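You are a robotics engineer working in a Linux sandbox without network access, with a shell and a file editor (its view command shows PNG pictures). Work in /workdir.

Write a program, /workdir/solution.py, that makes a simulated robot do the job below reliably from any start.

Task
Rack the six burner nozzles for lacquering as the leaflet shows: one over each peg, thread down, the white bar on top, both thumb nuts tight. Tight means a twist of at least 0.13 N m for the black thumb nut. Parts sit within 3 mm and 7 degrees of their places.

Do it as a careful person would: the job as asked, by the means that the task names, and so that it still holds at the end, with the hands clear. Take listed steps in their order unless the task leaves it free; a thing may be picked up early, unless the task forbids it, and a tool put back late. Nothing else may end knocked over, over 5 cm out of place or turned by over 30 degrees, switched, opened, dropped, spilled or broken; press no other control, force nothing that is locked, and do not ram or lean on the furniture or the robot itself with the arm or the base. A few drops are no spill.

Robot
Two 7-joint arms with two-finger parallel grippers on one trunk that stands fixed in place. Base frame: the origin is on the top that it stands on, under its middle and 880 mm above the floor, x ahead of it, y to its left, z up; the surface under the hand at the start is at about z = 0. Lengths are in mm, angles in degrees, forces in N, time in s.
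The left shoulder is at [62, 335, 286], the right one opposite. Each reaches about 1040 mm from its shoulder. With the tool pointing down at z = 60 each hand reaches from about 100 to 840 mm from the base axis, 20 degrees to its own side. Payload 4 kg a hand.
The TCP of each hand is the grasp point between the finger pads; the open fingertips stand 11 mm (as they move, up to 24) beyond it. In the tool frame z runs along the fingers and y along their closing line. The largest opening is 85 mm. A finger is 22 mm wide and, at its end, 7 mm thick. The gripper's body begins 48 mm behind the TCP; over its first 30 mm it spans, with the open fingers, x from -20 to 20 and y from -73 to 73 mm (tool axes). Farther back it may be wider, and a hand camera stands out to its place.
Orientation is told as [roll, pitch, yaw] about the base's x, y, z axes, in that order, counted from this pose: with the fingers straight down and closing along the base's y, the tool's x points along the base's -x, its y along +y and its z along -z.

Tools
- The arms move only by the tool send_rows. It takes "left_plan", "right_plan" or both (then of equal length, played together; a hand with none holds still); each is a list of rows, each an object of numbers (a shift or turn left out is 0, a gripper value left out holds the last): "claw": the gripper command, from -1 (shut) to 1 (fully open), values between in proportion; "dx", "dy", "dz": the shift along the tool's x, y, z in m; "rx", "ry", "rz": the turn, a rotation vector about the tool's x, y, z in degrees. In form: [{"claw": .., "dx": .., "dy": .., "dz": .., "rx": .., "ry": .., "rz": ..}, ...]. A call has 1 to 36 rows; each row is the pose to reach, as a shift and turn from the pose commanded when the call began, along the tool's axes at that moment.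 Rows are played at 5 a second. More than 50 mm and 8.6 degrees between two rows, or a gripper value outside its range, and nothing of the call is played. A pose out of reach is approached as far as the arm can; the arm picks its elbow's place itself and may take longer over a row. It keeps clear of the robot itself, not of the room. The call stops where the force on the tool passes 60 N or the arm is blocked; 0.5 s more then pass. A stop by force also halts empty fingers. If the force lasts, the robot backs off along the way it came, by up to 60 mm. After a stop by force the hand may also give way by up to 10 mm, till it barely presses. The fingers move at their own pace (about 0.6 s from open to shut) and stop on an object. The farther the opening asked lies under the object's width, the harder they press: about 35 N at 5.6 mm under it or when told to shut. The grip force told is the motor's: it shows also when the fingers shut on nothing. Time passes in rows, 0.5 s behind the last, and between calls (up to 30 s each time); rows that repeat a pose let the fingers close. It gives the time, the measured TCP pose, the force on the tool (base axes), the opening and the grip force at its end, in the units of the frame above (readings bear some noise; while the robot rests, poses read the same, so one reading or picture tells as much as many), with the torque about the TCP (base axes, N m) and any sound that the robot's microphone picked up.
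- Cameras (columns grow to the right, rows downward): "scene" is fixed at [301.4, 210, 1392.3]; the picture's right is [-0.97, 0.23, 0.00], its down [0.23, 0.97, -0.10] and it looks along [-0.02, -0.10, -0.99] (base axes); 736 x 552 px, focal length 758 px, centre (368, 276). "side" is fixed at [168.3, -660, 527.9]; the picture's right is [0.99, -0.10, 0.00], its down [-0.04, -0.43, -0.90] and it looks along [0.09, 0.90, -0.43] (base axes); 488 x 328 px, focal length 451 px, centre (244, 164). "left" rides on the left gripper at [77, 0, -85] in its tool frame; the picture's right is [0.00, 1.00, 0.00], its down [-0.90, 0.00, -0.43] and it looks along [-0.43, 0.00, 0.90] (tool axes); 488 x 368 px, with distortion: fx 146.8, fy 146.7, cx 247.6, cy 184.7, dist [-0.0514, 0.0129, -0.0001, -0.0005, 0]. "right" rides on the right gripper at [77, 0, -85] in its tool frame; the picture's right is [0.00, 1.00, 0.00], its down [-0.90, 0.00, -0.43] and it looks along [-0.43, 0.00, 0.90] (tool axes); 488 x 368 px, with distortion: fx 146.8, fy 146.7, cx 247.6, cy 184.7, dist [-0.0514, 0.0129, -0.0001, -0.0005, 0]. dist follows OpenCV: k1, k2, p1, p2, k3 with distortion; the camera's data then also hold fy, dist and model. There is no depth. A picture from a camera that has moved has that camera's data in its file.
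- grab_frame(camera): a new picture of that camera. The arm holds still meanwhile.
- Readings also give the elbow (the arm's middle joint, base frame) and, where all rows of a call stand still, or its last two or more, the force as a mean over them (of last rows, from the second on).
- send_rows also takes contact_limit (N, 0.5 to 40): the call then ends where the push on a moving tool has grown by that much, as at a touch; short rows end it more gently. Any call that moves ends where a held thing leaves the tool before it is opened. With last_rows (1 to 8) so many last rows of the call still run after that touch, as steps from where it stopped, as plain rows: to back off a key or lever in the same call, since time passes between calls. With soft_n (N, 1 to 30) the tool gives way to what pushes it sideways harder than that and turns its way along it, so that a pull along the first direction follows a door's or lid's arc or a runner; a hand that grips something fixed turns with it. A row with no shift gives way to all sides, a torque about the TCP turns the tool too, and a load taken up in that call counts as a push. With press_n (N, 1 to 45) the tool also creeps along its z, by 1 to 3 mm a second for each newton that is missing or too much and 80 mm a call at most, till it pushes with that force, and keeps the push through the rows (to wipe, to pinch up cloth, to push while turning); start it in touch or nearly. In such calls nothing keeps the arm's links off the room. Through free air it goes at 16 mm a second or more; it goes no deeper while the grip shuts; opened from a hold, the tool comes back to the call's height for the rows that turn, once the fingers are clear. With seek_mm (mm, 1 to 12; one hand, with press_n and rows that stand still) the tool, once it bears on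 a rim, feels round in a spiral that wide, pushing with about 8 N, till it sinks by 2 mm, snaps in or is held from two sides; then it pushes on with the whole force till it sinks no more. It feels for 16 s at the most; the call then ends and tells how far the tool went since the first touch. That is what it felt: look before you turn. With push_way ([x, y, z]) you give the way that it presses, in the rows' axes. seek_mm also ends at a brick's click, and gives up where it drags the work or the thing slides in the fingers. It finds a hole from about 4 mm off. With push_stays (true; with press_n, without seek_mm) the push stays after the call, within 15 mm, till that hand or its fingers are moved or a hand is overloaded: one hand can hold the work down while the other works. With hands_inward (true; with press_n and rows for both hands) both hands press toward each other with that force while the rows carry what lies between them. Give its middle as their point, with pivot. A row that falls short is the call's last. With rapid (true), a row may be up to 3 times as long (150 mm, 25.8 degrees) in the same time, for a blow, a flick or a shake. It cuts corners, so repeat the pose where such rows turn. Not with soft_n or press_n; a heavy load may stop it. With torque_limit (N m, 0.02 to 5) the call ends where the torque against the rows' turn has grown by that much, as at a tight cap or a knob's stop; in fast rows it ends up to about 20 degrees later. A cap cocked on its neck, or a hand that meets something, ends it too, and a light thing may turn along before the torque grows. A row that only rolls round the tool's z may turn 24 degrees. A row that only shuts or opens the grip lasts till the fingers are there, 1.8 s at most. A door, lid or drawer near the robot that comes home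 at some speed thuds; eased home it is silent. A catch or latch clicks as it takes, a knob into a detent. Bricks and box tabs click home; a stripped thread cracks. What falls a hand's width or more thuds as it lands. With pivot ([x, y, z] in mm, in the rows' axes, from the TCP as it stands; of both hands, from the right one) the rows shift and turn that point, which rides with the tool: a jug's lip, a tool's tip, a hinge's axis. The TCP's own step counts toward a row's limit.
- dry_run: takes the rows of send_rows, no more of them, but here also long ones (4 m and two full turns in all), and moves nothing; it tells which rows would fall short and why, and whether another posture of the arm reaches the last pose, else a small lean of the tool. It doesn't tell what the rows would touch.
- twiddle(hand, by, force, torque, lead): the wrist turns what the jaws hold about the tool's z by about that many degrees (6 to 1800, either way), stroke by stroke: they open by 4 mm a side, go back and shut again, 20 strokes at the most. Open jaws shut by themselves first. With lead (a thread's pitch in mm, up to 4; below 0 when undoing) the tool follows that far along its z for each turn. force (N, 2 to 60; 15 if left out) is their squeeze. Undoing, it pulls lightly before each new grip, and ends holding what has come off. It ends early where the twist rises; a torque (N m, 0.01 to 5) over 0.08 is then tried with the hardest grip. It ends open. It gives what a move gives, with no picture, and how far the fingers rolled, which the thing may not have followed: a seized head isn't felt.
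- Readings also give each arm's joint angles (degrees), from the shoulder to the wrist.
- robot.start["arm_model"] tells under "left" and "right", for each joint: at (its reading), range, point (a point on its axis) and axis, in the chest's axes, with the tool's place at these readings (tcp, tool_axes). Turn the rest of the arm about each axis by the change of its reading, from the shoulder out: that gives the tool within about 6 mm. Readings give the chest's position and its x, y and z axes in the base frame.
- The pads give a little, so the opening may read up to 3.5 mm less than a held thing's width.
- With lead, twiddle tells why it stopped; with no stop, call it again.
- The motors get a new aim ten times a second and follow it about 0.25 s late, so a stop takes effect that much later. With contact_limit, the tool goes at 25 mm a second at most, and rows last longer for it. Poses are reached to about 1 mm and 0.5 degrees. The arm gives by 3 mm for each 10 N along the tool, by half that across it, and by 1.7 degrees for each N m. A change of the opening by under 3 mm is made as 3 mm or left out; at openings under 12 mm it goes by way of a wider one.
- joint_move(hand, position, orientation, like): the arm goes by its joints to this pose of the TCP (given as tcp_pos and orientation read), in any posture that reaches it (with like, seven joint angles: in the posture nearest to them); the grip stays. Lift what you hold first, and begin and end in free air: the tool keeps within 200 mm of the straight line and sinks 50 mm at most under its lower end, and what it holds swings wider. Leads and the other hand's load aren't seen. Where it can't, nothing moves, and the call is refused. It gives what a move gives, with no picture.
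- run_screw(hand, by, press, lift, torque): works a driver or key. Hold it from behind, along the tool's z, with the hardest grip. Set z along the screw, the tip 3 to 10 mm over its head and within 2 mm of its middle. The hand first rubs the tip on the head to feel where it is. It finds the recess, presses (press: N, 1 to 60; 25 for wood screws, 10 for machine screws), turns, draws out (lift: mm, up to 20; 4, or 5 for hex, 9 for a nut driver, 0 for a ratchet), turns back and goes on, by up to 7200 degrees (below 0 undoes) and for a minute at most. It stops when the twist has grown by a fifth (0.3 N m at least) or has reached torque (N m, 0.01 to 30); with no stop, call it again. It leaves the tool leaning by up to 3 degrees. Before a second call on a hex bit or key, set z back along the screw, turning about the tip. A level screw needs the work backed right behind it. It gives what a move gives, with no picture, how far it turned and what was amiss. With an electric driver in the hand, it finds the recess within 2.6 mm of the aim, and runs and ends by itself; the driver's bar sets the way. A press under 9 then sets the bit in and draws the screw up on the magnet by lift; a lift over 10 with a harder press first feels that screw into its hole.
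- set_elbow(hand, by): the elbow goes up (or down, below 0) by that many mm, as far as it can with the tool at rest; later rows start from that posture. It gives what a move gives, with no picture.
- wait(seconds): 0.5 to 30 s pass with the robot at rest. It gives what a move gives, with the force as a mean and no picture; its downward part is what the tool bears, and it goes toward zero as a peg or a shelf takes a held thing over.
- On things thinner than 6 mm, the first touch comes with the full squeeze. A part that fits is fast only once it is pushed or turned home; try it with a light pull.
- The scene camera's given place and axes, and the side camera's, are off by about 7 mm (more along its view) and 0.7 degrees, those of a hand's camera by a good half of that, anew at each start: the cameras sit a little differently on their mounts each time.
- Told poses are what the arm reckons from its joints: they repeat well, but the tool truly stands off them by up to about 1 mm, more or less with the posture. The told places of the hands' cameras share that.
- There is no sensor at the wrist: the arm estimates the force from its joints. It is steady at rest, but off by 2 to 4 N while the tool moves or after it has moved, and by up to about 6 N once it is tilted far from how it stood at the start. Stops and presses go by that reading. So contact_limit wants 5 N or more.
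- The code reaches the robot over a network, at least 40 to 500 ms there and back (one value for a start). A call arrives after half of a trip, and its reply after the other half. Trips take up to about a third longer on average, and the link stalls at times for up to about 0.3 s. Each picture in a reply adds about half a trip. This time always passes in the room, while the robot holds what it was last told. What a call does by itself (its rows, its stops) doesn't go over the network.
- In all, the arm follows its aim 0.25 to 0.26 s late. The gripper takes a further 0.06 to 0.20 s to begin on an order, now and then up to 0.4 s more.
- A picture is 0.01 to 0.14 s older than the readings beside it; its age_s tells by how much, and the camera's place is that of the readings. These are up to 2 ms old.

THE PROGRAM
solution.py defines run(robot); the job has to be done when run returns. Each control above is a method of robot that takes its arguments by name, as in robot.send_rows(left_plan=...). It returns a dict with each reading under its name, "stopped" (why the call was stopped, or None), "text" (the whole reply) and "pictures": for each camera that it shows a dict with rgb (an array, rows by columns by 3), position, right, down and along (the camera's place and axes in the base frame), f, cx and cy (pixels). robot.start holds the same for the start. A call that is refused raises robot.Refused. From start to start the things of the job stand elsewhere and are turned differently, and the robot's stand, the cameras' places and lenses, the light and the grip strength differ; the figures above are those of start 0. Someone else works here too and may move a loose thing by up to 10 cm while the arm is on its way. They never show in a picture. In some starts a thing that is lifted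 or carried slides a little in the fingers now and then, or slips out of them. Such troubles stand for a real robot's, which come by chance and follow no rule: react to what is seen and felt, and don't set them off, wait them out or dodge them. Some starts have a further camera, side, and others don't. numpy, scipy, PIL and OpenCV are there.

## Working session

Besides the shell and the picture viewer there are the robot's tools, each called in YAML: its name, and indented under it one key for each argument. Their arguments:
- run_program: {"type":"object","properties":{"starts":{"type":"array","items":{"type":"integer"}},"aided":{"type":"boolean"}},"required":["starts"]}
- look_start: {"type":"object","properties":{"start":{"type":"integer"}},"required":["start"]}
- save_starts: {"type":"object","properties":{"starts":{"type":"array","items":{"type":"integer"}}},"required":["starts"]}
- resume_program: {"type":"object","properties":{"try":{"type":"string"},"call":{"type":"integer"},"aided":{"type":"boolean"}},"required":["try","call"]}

Start 0 reads:
clock: 0.0
left_tcp_pos: [438.2, 447.3, 251.4]
left_orientation: [0.0, 0.1, -0.2]
left_force: [0.0, 0.0, 0.0]
left_moment: [0.0, 0.0, 0.0]
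left_gripper_width: 85.2
left_grasp_force: 0.0
left_joint angles: [24.1, 20.6, 56.4, 100.8, -18.3, 68.6, -142.4]
left_elbow: [203.2, 275.1, 678.1]
right_tcp_pos: [375.7, -19.7, 263.0]
right_orientation: [0.0, 0.0, -0.1]
right_force: [0.0, 0.0, 0.0]
right_moment: [0.0, 0.0, 0.0]
right_gripper_width: 85.2
right_grasp_force: 0.0
right_joint angles: [41.8, 20.6, -3.5, 89.4, 1.3, 70.1, 134.4]
right_elbow: [174.0, -235.0, 679.8]
chest position: [0.0, 0.1, 285.8]
chest axes: [[1.0, -0.0004, 0.0], [0.0004, 1.0, 0.0], [0.0, 0.0, 1.0]]
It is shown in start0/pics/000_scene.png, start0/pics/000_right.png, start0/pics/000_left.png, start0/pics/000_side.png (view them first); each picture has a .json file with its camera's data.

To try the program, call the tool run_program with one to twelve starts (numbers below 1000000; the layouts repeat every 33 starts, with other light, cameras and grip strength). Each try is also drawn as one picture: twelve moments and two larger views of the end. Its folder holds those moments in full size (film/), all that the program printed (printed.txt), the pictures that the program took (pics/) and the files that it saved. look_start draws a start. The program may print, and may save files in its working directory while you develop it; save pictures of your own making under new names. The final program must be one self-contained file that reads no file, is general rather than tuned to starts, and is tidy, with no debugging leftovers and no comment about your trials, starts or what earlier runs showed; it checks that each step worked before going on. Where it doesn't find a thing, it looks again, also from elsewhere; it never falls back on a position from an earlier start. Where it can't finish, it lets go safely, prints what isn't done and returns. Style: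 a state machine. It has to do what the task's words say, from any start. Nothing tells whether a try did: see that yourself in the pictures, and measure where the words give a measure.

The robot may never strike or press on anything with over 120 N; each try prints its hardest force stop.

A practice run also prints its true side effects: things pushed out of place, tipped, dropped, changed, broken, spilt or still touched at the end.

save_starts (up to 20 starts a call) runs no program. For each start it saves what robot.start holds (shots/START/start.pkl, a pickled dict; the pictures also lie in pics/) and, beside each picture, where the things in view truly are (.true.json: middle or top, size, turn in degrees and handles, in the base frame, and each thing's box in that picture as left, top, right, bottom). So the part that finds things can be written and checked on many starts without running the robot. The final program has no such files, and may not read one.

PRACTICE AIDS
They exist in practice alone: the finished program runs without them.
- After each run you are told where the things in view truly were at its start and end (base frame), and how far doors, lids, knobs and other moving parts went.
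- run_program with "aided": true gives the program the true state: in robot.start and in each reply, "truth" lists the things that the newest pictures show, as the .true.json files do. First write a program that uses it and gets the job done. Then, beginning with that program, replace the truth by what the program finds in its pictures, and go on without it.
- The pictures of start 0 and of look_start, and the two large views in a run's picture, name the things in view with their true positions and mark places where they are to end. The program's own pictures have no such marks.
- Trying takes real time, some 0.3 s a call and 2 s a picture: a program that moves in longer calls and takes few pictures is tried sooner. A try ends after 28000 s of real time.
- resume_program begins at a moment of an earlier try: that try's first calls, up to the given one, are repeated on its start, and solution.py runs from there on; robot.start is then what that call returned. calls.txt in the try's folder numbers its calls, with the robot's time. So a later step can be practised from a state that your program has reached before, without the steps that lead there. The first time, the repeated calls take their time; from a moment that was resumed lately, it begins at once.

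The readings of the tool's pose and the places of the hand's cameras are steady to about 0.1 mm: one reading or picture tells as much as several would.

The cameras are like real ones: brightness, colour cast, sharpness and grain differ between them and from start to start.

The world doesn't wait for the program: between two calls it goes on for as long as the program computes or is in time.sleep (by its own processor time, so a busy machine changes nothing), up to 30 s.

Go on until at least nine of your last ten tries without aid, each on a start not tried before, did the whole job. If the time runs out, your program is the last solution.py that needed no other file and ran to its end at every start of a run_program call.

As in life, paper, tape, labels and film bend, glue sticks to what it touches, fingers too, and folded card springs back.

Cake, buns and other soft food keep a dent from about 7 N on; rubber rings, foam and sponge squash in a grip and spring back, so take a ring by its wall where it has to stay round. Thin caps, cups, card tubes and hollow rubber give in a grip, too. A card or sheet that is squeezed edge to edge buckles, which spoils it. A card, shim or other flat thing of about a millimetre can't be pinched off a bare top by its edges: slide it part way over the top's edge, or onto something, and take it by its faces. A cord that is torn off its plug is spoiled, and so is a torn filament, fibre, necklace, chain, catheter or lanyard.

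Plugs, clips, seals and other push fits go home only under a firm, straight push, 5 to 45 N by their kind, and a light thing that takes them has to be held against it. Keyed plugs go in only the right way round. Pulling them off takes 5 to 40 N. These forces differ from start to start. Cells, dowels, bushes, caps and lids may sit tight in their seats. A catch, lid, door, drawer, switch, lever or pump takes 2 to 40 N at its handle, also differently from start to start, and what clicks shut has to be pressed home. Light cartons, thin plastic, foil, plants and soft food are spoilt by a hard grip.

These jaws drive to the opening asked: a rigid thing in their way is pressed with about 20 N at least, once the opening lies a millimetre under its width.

```bash
cd /workdir; ls -laR . | head -50; for f in start0/pics/*.json; do echo $f; cat $f; echo; done; nproc; python3 -c "import cv2, numpy, scipy; print(cv2.__version__, numpy.__version__, scipy.__version__)"
```

```text
.:
total 16
drwxr-xr-x  4 agent agent 4096 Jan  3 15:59 .
drwxr-xr-x 22 root  root  4096 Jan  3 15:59 ..
drwxr-xr-x  2 agent agent 4096 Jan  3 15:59 pics
drwxr-xr-x  3 agent agent 4096 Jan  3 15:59 start0

./pics:
total 8
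drwxr-xr-x 2 agent agent 4096 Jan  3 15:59 .
drwxr-xr-x 4 agent agent 4096 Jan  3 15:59 ..

./start0:
total 12
drwxr-xr-x 3 agent agent 4096 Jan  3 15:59 .
drwxr-xr-x 4 agent agent 4096 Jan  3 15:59 ..
drwxr-xr-x 2 agent agent 4096 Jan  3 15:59 pics

./start0/pics:
total 1624
drwxr-xr-x 2 agent agent   4096 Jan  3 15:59 .
drwxr-xr-x 3 agent agent   4096 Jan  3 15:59 ..
-rw-r--r-- 1 agent agent    274 Jan  1  1970 000_left.json
-rw-r--r-- 1 agent agent 270361 Jan  1  1970 000_left.png
-rw-r--r-- 1 agent agent    273 Jan  1  1970 000_right.json
-rw-r--r-- 1 agent agent 298799 Jan  1  1970 000_right.png
-rw-r--r-- 1 agent agent    196 Jan  1  1970 000_scene.json
-rw-r--r-- 1 agent agent 758313 Jan  1  1970 000_scene.png
-rw-r--r-- 1 agent agent    196 Jan  1  1970 000_side.json
-rw-r--r-- 1 agent agent 300890 Jan  1  1970 000_side.png
start0/pics/000_left.json
{"position": [360.9, 448.5, 336.3], "right": [0.0031, 1.0, -0.0001], "down": [0.9041, -0.0027, 0.4273], "along": [0.4273, -0.0014, -0.9041], "f": 146.8, "cx": 247.6, "cy": 184.7, "fy": 146.7, "dist": [-0.0514, 0.0129, -0.0001, -0.0005, 0], "model": "radial", "age_s": 0.125}
start0/pics/000_right.json
{"position": [298.4, -19.2, 346.4], "right": [0.0019, 1.0, 0.0004], "down": [0.9035, -0.0019, 0.4286], "along": [0.4286, -0.0004, -0.9035], "f": 146.8, "cx": 247.6, "cy": 184.7, "fy": 146.7, "dist": [-0.0514, 0.0129, -0.0001, -0.0005, 0], "model": "radial", "age_s": 0.134}
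start0/pics/000_scene.json
{"position": [301.4, 210.0, 1392.3], "right": [-0.9725, 0.2329, 0.0], "down": [0.2317, 0.9675, -0.1015], "along": [-0.0236, -0.0987, -0.9948], "f": 758.3, "cx": 368.0, "cy": 276.0, "age_s": 0.131}
start0/pics/000_side.json
{"position": [168.3, -660.0, 527.9], "right": [0.9947, -0.1028, 0.0], "down": [-0.0447, -0.4326, -0.9005], "along": [0.0926, 0.8957, -0.4349], "f": 450.6, "cx": 244.0, "cy": 164.0, "age_s": 0.123}
2
4.12.0 2.3.5 1.16.1
```

View /workdir/start0/pics/000_scene.png

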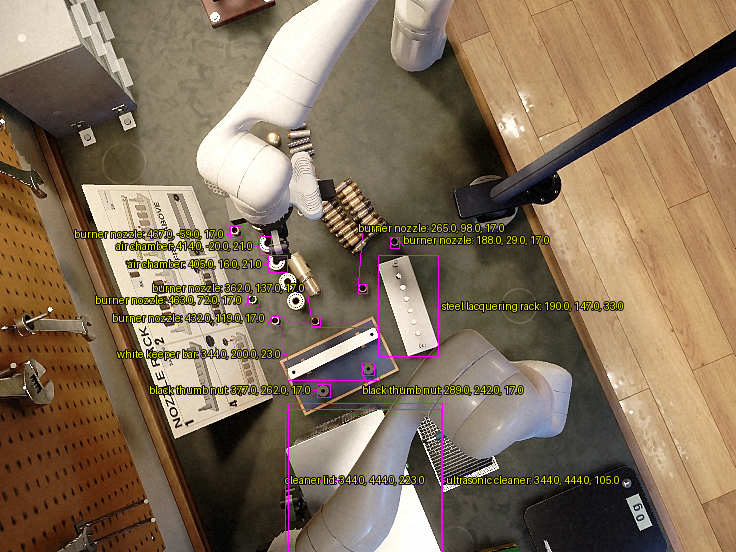

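View /workdir/start0/pics/000_right.png

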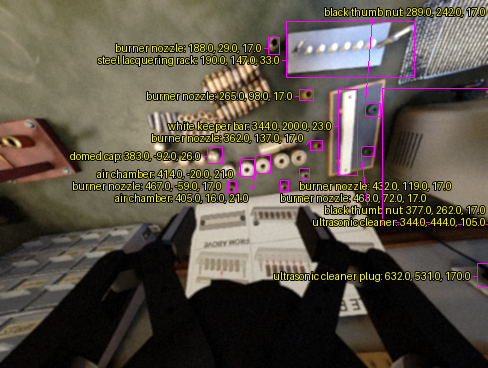

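View /workdir/start0/pics/000_left.png

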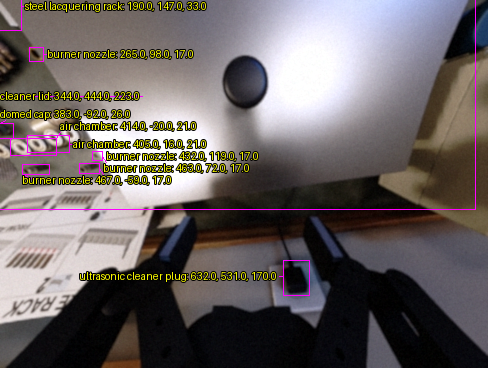

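View /workdir/start0/pics/000_side.png

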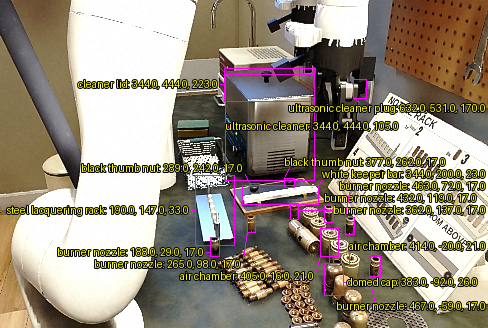

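save_starts:
  starts: [0,1,2,3,4,5,6,7,8,9,10,11,12,13,14,15,16,17,18,19]

```text
shots/0: start.pkl, pics/000_scene.true.json, pics/000_right.true.json, pics/000_left.true.json, pics/000_side.true.json
shots/1: start.pkl, pics/000_scene.true.json, pics/000_right.true.json, pics/000_left.true.json, pics/000_side.true.json
shots/2: start.pkl, pics/000_scene.true.json, pics/000_right.true.json, pics/000_left.true.json, pics/000_side.true.json
shots/3: start.pkl, pics/000_scene.true.json, pics/000_right.true.json, pics/000_left.true.json, pics/000_side.true.json
shots/4: start.pkl, pics/000_scene.true.json, pics/000_right.true.json, pics/000_left.true.json, pics/000_side.true.json
shots/5: start.pkl, pics/000_scene.true.json, pics/000_right.true.json, pics/000_left.true.json, pics/000_side.true.json
shots/6: start.pkl, pics/000_scene.true.json, pics/000_right.true.json, pics/000_left.true.json, pics/000_side.true.json
shots/7: start.pkl, pics/000_scene.true.json, pics/000_right.true.json, pics/000_left.true.json, pics/000_side.true.json
shots/8: start.pkl, pics/000_scene.true.json, pics/000_right.true.json, pics/000_left.true.json, pics/000_side.true.json
shots/9: start.pkl, pics/000_scene.true.json, pics/000_right.true.json, pics/000_left.true.json, pics/000_side.true.json
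shots/10: start.pkl, pics/000_scene.true.json, pics/000_right.true.json, pics/000_left.true.json, pics/000_side.true.json
shots/11: start.pkl, pics/000_scene.true.json, pics/000_right.true.json, pics/000_left.true.json, pics/000_side.true.json
shots/12: start.pkl, pics/000_scene.true.json, pics/000_right.true.json, pics/000_left.true.json, pics/000_side.true.json
shots/13: start.pkl, pics/000_scene.true.json, pics/000_right.true.json, pics/000_left.true.json, pics/000_side.true.json
shots/14: start.pkl, pics/000_scene.true.json, pics/000_right.true.json, pics/000_left.true.json, pics/000_side.true.json
shots/15: start.pkl, pics/000_scene.true.json, pics/000_right.true.json, pics/000_left.true.json, pics/000_side.true.json
shots/16: start.pkl, pics/000_scene.true.json, pics/000_right.true.json, pics/000_left.true.json, pics/000_side.true.json
shots/17: start.pkl, pics/000_scene.true.json, pics/000_right.true.json, pics/000_left.true.json, pics/000_side.true.json
shots/18: start.pkl, pics/000_scene.true.json, pics/000_right.true.json, pics/000_left.true.json, pics/000_side.true.json
shots/19: start.pkl, pics/000_scene.true.json, pics/000_right.true.json, pics/000_left.true.json, pics/000_side.true.json
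```

save_starts:
  starts: [20,21,22,23,24,25,26,27,28,29,30,31,32]

```text
shots/20: start.pkl, pics/000_scene.true.json, pics/000_right.true.json, pics/000_left.true.json, pics/000_side.true.json
shots/21: start.pkl, pics/000_scene.true.json, pics/000_right.true.json, pics/000_left.true.json, pics/000_side.true.json
shots/22: start.pkl, pics/000_scene.true.json, pics/000_right.true.json, pics/000_left.true.json, pics/000_side.true.json
shots/23: start.pkl, pics/000_scene.true.json, pics/000_right.true.json, pics/000_left.true.json, pics/000_side.true.json
shots/24: start.pkl, pics/000_scene.true.json, pics/000_right.true.json, pics/000_left.true.json, pics/000_side.true.json
shots/25: start.pkl, pics/000_scene.true.json, pics/000_right.true.json, pics/000_left.true.json, pics/000_side.true.json
shots/26: start.pkl, pics/000_scene.true.json, pics/000_right.true.json, pics/000_left.true.json, pics/000_side.true.json
shots/27: start.pkl, pics/000_scene.true.json, pics/000_right.true.json, pics/000_left.true.json, pics/000_side.true.json
shots/28: start.pkl, pics/000_scene.true.json, pics/000_right.true.json, pics/000_left.true.json, pics/000_side.true.json
shots/29: start.pkl, pics/000_scene.true.json, pics/000_right.true.json, pics/000_left.true.json, pics/000_side.true.json
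shots/30: start.pkl, pics/000_scene.true.json, pics/000_right.true.json, pics/000_left.true.json, pics/000_side.true.json
shots/31: start.pkl, pics/000_scene.true.json, pics/000_right.true.json, pics/000_left.true.json, pics/000_side.true.json
shots/32: start.pkl, pics/000_scene.true.json, pics/000_right.true.json, pics/000_left.true.json, pics/000_side.true.json
```

```bash
cd /workdir; ls -R shots/0; cat shots/0/pics/000_scene.true.json; echo; python3 -c "
import pickle
d=pickle.load(open('shots/0/start.pkl','rb'))
for k,v in d.items():
    if k=='pictures':
        for c,p in v.items(): print(c,{a:(b.shape if a=='rgb' else b) for a,b in p.items()})
    else: print(k,':',v)
"
```

```text
shots/0:
pics
start.pkl

shots/0/pics:
000_left.json
000_left.png
000_left.true.json
000_right.json
000_right.png
000_right.true.json
000_scene.json
000_scene.png
000_scene.true.json
000_side.json
000_side.png
000_side.true.json
{"time_s": 0.0, "things": [{"name": "steel lacquering rack", "centre": [190.0, 147.0, 33.0], "size": [178.0, 60.0, 66.0], "yaw": -85.0, "tilt": 0, "foot_top_z": [0.0, 66.0], "box": [378, 255, 438, 356]}, {"name": "burner nozzle", "centre": [362.0, 137.0, 17.0], "size": [16.0, 16.0, 34.0], "yaw": -60.0, "tilt": 0, "foot_top_z": [0.0, 34.0], "box": [311, 317, 320, 326]}, {"name": "burner nozzle", "centre": [265.0, 98.0, 17.0], "size": [16.0, 16.0, 34.0], "yaw": 28.0, "tilt": 0, "foot_top_z": [0.0, 34.0], "box": [358, 284, 367, 293]}, {"name": "burner nozzle", "centre": [432.0, 119.0, 17.0], "size": [16.0, 16.0, 34.0], "yaw": 54.0, "tilt": 0, "foot_top_z": [0.0, 34.0], "box": [271, 316, 281, 325]}, {"name": "burner nozzle", "centre": [188.0, 29.0, 17.0], "size": [16.0, 16.0, 34.0], "yaw": -164.0, "tilt": 0, "foot_top_z": [0.0, 34.0], "box": [390, 237, 399, 248]},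 {"name": "burner nozzle", "centre": [463.0, 72.0, 17.0], "size": [16.0, 16.0, 34.0], "yaw": 91.0, "tilt": 0, "foot_top_z": [0.0, 34.0], "box": [248, 295, 259, 305]}, {"name": "burner nozzle", "centre": [467.0, -59.0, 17.0], "size": [16.0, 16.0, 34.0], "yaw": 122.0, "tilt": 0, "foot_top_z": [0.0, 34.0], "box": [230, 226, 241, 237]}, {"name": "white keeper bar", "centre": [344.0, 200.0, 23.0], "size": [176.0, 20.0, 8.0], "yaw": 12.0, "tilt": 0, "foot_top_z": [19.0, 27.0], "box": [287, 327, 379, 380]}, {"name": "black thumb nut", "centre": [289.0, 242.0, 17.0], "size": [22.0, 22.0, 16.0], "yaw": 102.0, "tilt": 0, "foot_top_z": [9.0, 25.0], "box": [362, 363, 374, 375]}, {"name": "black thumb nut", "centre": [377.0, 262.0, 17.0], "size": [22.0, 22.0, 16.0], "yaw": 102.0, "tilt": 0, "foot_top_z": [9.0, 25.0], "box": [317, 384, 330, 397]}, {"name": "cleaner lid", "centre": [344.0, 444.0, 223.0], "size": [262.0, 162.0, 31.0], "yaw": -81.0, "tilt": 0, "foot_top_z": [207.0, 238.0], "handles": [[344.0, 444.0, 233.0]], "box": [285, 409, 441, 552]}, {"name": "ultrasonic cleaner", "centre": [344.0, 444.0, 105.0], "size": [265.0, 165.0, 210.0], "yaw": -81.0, "tilt": 0, "foot_top_z": [0.0, 210.0], "box": [288, 403, 442, 552]}, {"name": "ultrasonic cleaner plug", "centre": [632.0, 531.0, 170.0], "size": [36.0, 40.0, 43.0], "yaw": -81.0, "tilt": 90, "foot_top_z": [150.0, 190.0]}, {"name": "air chamber", "centre": [414.0, -20.0, 21.0], "size": [30.0, 30.0, 42.0], "yaw": -26.0, "tilt": 180, "foot_top_z": [0.0, 42.0], "box": [259, 236, 271, 255]}, {"name": "air chamber", "centre": [405.0, 16.0, 21.0], "size": [30.0, 30.0, 42.0], "yaw": 11.0, "tilt": 180, "foot_top_z": [0.0, 42.0], "box": [268, 255, 287, 272]}, {"name": "domed cap", "centre": [383.0, -92.0, 26.0], "size": [28.0, 28.0, 51.0],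 "yaw": -81.0, "tilt": 0, "foot_top_z": [0.0, 51.0]}]}
stopped : None
text : clock: 0.0
left_tcp_pos: [438.2, 447.3, 251.4]
left_orientation: [0.0, 0.1, -0.2]
left_force: [0.0, 0.0, 0.0]
left_moment: [0.0, 0.0, 0.0]
left_gripper_width: 85.2
left_grasp_force: 0.0
left_joint angles: [24.1, 20.6, 56.4, 100.8, -18.3, 68.6, -142.4]
left_elbow: [203.2, 275.1, 678.1]
right_tcp_pos: [375.7, -19.7, 263.0]
right_orientation: [0.0, 0.0, -0.1]
right_force: [0.0, 0.0, 0.0]
right_moment: [0.0, 0.0, 0.0]
right_gripper_width: 85.2
right_grasp_force: 0.0
right_joint angles: [41.8, 20.6, -3.5, 89.4, 1.3, 70.1, 134.4]
right_elbow: [174.0, -235.0, 679.8]
chest position: [0.0, 0.1, 285.8]
chest axes: [[1.0, -0.0004, 0.0], [0.0004, 1.0, 0.0], [0.0, 0.0, 1.0]]
clock : 0.0
left_tcp_pos : [438.2, 447.3, 251.4]
left_orientation : [0.0, 0.1, -0.2]
left_force : [0.0, 0.0, 0.0]
left_moment : [0.0, 0.0, 0.0]
left_gripper_width : 85.2
left_grasp_force : 0.0
left_joint angles : [24.1, 20.6, 56.4, 100.8, -18.3, 68.6, -142.4]
left_elbow : [203.2, 275.1, 678.1]
right_tcp_pos : [375.7, -19.7, 263.0]
right_orientation : [0.0, 0.0, -0.1]
right_force : [0.0, 0.0, 0.0]
right_moment : [0.0, 0.0, 0.0]
right_gripper_width : 85.2
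right_grasp_force : 0.0
right_joint angles : [41.8, 20.6, -3.5, 89.4, 1.3, 70.1, 134.4]
right_elbow : [174.0, -235.0, 679.8]
chest position : [0.0, 0.1, 285.8]
chest axes : [[1.0, -0.0004, 0.0], [0.0004, 1.0, 0.0], [0.0, 0.0, 1.0]]
scene {'position': array([ 301.4,  210. , 1392.3]), 'right': array([-0.9725,  0.2329,  0.    ]), 'down': array([ 0.2317,  0.9675, -0.1015]), 'along': array([-0.0236, -0.0987, -0.9948]), 'f': 758.3, 'cx': 368.0, 'cy': 276.0, 'age_s': 0.131, 'rgb': (552, 736, 3)}
right {'position': array([298.4, -19.2, 346.4]), 'right': array([1.9e-03, 1.0e+00, 4.0e-04]), 'down': array([ 0.9035, -0.0019,  0.4286]), 'along': array([ 4.286e-01, -4.000e-04, -9.035e-01]), 'f': 146.8, 'cx': 247.6, 'cy': 184.7, 'fy': 146.7, 'dist': array([-0.0514,  0.0129, -0.0001, -0.0005,  0.    ]), 'model': 'radial', 'age_s': 0.134, 'rgb': (368, 488, 3)}
left {'position': array([360.9, 448.5, 336.3]), 'right': array([ 3.1e-03,  1.0e+00, -1.0e-04]), 'down': array([ 0.9041, -0.0027,  0.4273]), 'along': array([ 0.4273, -0.0014, -0.9041]), 'f': 146.8, 'cx': 247.6, 'cy': 184.7, 'fy': 146.7, 'dist': array([-0.0514,  0.0129, -0.0001, -0.0005,  0.    ]), 'model': 'radial', 'age_s': 0.125, 'rgb': (368, 488, 3)}
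side {'position': array([ 168.3, -660. ,  527.9]), 'right': array([ 0.9947, -0.1028,  0.    ]), 'down': array([-0.0447, -0.4326, -0.9005]), 'along': array([ 0.0926,  0.8957, -0.4349]), 'f': 450.6, 'cx': 244.0, 'cy': 164.0, 'age_s': 0.123, 'rgb': (328, 488, 3)}
arm_model : {'left': {'at': [24.06, 20.61, 56.42, 100.75, -18.34, 68.64, -142.36], 'range': [[-175.0, 175.0], [-126.0, 126.0], [-175.0, 175.0], [2.0, 145.0], [-175.0, 175.0], [-117.0, 117.0], [-175.0, 175.0]], 'point': [[60.0, 330.0, -128.3], [62.2, 334.9, 0.0], [132.4, 310.5, 197.0], [203.1, 275.1, 392.0], [360.1, 388.0, 313.9], [438.4, 447.9, 275.1], [438.2, 447.6, 107.7]], 'axis': [[0.0, 0.0, -1.0], [0.4077, 0.9131, 0.0], [0.3214, -0.1435, 0.936], [-0.4865, 0.823, 0.2932], [0.7382, 0.5667, -0.3659], [-0.6088, 0.7933, 0.0004], [-0.0017, -0.0008, -1.0]], 'slides': [False, False, False, False, False, False, False], 'tcp': [438.0, 447.5, -34.4], 'tool_axes': [[-1.0, 0.0023, 0.0017], [0.0023, 1.0, -0.0008], [-0.0017, -0.0008, -1.0]]}, 'right': {'at': [41.83, 20.64, -3.53, 89.38, 1.32, 70.05, 134.35], 'range': [[-175.0, 175.0], [-126.0, 126.0], [-175.0, 175.0], [2.0, 145.0], [-175.0, 175.0], [-117.0, 117.0], [-175.0, 175.0]], 'point': [[60.0, -330.0, -128.3], [63.6, -334.0, 0.0], [123.1, -289.3, 196.9], [173.8, -235.3, 393.9], [306.4, -90.9, 322.8], [376.0, -19.7, 286.6], [375.8, -19.6, 119.2]], 'axis': [[0.0, 0.0, 1.0], [-0.667, 0.7451, 0.0], [-0.2626, -0.2351, -0.9358], [-0.7086, 0.7053, 0.0217], [-0.6577, -0.6713, 0.3417], [-0.7143, 0.6999, 0.0], [0.0004, 0.0004, 1.0]], 'slides': [False, False, False, False, False, False, False], 'tcp': [375.7, -19.7, -22.9], 'tool_axes': [[-1.0, 0.0011, 0.0004], [0.0011, 1.0, -0.0004], [-0.0004, -0.0004, -1.0]]}}
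```

```bash
cd /workdir; mkdir -p v; python3 -c "
import cv2,numpy as np
for k in range(3):
    ims=[cv2.imread(f'shots/{i}/pics/000_scene.png') for i in range(k*6,k*6+6)]
    cv2.imwrite(f'v/sc{k}.png',np.vstack([np.hstack(ims[:2]),np.hstack(ims[2:4]),np.hstack(ims[4:])]))
im=cv2.imread('shots/0/pics/000_scene.png')
cv2.imwrite('v/a.png',cv2.resize(im[110:450,60:500],None,fx=3.2,fy=3.2,interpolation=cv2.INTER_CUBIC))
im=cv2.imread('shots/0/pics/000_side.png')
cv2.imwrite('v/b.png',cv2.resize(im,None,fx=3,fy=3,interpolation=cv2.INTER_CUBIC))
"
python3 -c "
import json,pickle
for i in range(33):
    d=pickle.load(open(f'shots/{i}/start.pkl','rb'))
    th={}
    for c in d['pictures']:
        for t in json.load(open(f'shots/{i}/pics/000_{c}.true.json'))['things']:
            th[(t['name'],tuple(t['centre']))]=t
    print(i,list(d['pictures']),d['left_tcp_pos'],d['right_tcp_pos'],d['chest position'], d['pictures']['scene']['position'], d['pictures']['scene']['f'])
    for k,t in sorted(th.items()):
        print('    ',t['name'],t['centre'],t['size'],t['yaw'],t['tilt'])
" > v/all.txt; head -120 v/all.txt
```

```text
0 ['scene', 'right', 'left', 'side'] [438.2, 447.3, 251.4] [375.7, -19.7, 263.0] [0.0, 0.1, 285.8] [ 301.4  210.  1392.3] 758.3
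     air chamber [405.0, 16.0, 21.0] [30.0, 30.0, 42.0] 11.0 180
     air chamber [414.0, -20.0, 21.0] [30.0, 30.0, 42.0] -26.0 180
     black thumb nut [289.0, 242.0, 17.0] [22.0, 22.0, 16.0] 102.0 0
     black thumb nut [377.0, 262.0, 17.0] [22.0, 22.0, 16.0] 102.0 0
     burner nozzle [188.0, 29.0, 17.0] [16.0, 16.0, 34.0] -164.0 0
     burner nozzle [265.0, 98.0, 17.0] [16.0, 16.0, 34.0] 28.0 0
     burner nozzle [362.0, 137.0, 17.0] [16.0, 16.0, 34.0] -60.0 0
     burner nozzle [432.0, 119.0, 17.0] [16.0, 16.0, 34.0] 54.0 0
     burner nozzle [463.0, 72.0, 17.0] [16.0, 16.0, 34.0] 91.0 0
     burner nozzle [467.0, -59.0, 17.0] [16.0, 16.0, 34.0] 122.0 0
     cleaner lid [344.0, 444.0, 223.0] [262.0, 162.0, 31.0] -81.0 0
     domed cap [383.0, -92.0, 26.0] [28.0, 28.0, 51.0] -81.0 0
     steel lacquering rack [190.0, 147.0, 33.0] [178.0, 60.0, 66.0] -85.0 0
     ultrasonic cleaner [344.0, 444.0, 105.0] [265.0, 165.0, 210.0] -81.0 0
     ultrasonic cleaner plug [632.0, 531.0, 170.0] [36.0, 40.0, 43.0] -81.0 90
     white keeper bar [344.0, 200.0, 23.0] [176.0, 20.0, 8.0] 12.0 0
1 ['scene', 'right', 'left', 'side'] [485.6, 466.7, 269.0] [375.8, 6.6, 250.6] [0.0, -0.0, 286.0] [-213.3  137.9 1304.8] 758.3
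     air chamber [413.0, 68.0, 21.0] [30.0, 30.0, 42.0] -72.0 180
     air chamber [420.0, 31.0, 21.0] [30.0, 30.0, 42.0] -152.0 180
     air chamber [433.0, -9.0, 21.0] [30.0, 30.0, 42.0] 12.0 180
     black thumb nut [329.0, 211.0, 17.0] [22.0, 22.0, 16.0] 107.0 0
     black thumb nut [415.0, 237.0, 17.0] [22.0, 22.0, 16.0] 107.0 0
     burner nozzle [222.0, 8.0, 17.0] [16.0, 16.0, 34.0] -157.0 0
     burner nozzle [310.0, 82.0, 17.0] [16.0, 16.0, 34.0] -143.0 0
     burner nozzle [330.0, 16.0, 17.0] [16.0, 16.0, 34.0] -78.0 0
     burner nozzle [376.0, 104.0, 17.0] [16.0, 16.0, 34.0] -87.0 0
     burner nozzle [456.0, 85.0, 17.0] [16.0, 16.0, 34.0] 130.0 0
     burner nozzle [468.0, 48.0, 17.0] [16.0, 16.0, 34.0] 103.0 0
     cleaner lid [361.0, 418.0, 223.0] [262.0, 162.0, 31.0] -80.0 0
     steel lacquering rack [225.0, 141.0, 33.0] [178.0, 60.0, 66.0] -77.0 0
     ultrasonic cleaner [361.0, 418.0, 105.0] [265.0, 165.0, 210.0] -80.0 0
     ultrasonic cleaner plug [647.0, 511.0, 170.0] [36.0, 40.0, 43.0] -80.0 90
     white keeper bar [387.0, 173.0, 23.0] [176.0, 20.0, 8.0] 17.0 0
2 ['scene', 'right', 'left', 'side'] [483.5, 470.3, 333.1] [375.9, -4.0, 292.0] [0.0, -0.0, 285.8] [-168.1   84.7 1370.3] 758.3
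     air chamber [390.0, 12.0, 21.0] [30.0, 30.0, 42.0] -164.0 180
     air chamber [391.0, 50.0, 21.0] [30.0, 30.0, 42.0] -84.0 180
     air chamber [394.0, -30.0, 21.0] [30.0, 30.0, 42.0] 0.0 180
     black thumb nut [339.0, 214.0, 17.0] [22.0, 22.0, 16.0] 82.0 0
     black thumb nut [428.0, 202.0, 17.0] [22.0, 22.0, 16.0] 82.0 0
     burner nozzle [168.0, 28.0, 17.0] [16.0, 16.0, 34.0] -177.0 0
     burner nozzle [171.0, 103.0, 17.0] [16.0, 16.0, 34.0] -65.0 0
     burner nozzle [300.0, 83.0, 17.0] [16.0, 16.0, 34.0] 157.0 0
     burner nozzle [319.0, -60.0, 17.0] [16.0, 16.0, 34.0] -93.0 0
     burner nozzle [438.0, 41.0, 17.0] [16.0, 16.0, 34.0] -37.0 0
     burner nozzle [446.0, -17.0, 17.0] [16.0, 16.0, 34.0] -83.0 0
     cleaner lid [415.0, 403.0, 223.0] [262.0, 162.0, 31.0] -92.0 0
     lid [402.0, 608.0, 164.0] [32.0, 32.0, 16.0] -92.0 0
     steel lacquering rack [231.0, 144.0, 33.0] [178.0, 60.0, 66.0] -92.0 0
     ultrasonic cleaner [415.0, 403.0, 105.0] [265.0, 165.0, 210.0] -92.0 0
     white keeper bar [376.0, 156.0, 23.0] [176.0, 20.0, 8.0] -8.0 0
3 ['scene', 'right', 'left', 'side'] [460.1, 289.7, 263.3] [446.8, -111.0, 280.1] [0.0, 0.0, 285.7] [-23.3 235.4 949.1] 758.3
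     air chamber [410.0, -88.0, 21.0] [30.0, 30.0, 42.0] 5.0 180
     air chamber [414.0, -124.0, 21.0] [30.0, 30.0, 42.0] -32.0 180
     air chamber [415.0, -168.0, 21.0] [30.0, 30.0, 42.0] -120.0 180
     black thumb nut [332.0, 152.0, 17.0] [22.0, 22.0, 16.0] 94.0 0
     black thumb nut [422.0, 159.0, 17.0] [22.0, 22.0, 16.0] 94.0 0
     burner nozzle [175.0, 63.0, 17.0] [16.0, 16.0, 34.0] 62.0 0
     burner nozzle [301.0, 18.0, 17.0] [16.0, 16.0, 34.0] -146.0 0
     burner nozzle [319.0, -75.0, 17.0] [16.0, 16.0, 34.0] 177.0 0
     burner nozzle [359.0, 22.0, 17.0] [16.0, 16.0, 34.0] 90.0 0
     burner nozzle [400.0, 43.0, 17.0] [16.0, 16.0, 34.0] -23.0 0
     burner nozzle [502.0, -92.0, 17.0] [16.0, 16.0, 34.0] -165.0 0
     cleaner lid [398.0, 345.0, 223.0] [262.0, 162.0, 31.0] -87.0 0Traceback (most recent call last):
  File "<string>", line 11, in <module>
    print('    ',t['name'],t['centre'],t['size'],t['yaw'],t['tilt'])
                                       ~^^^^^^^^
KeyError: 'size'
```

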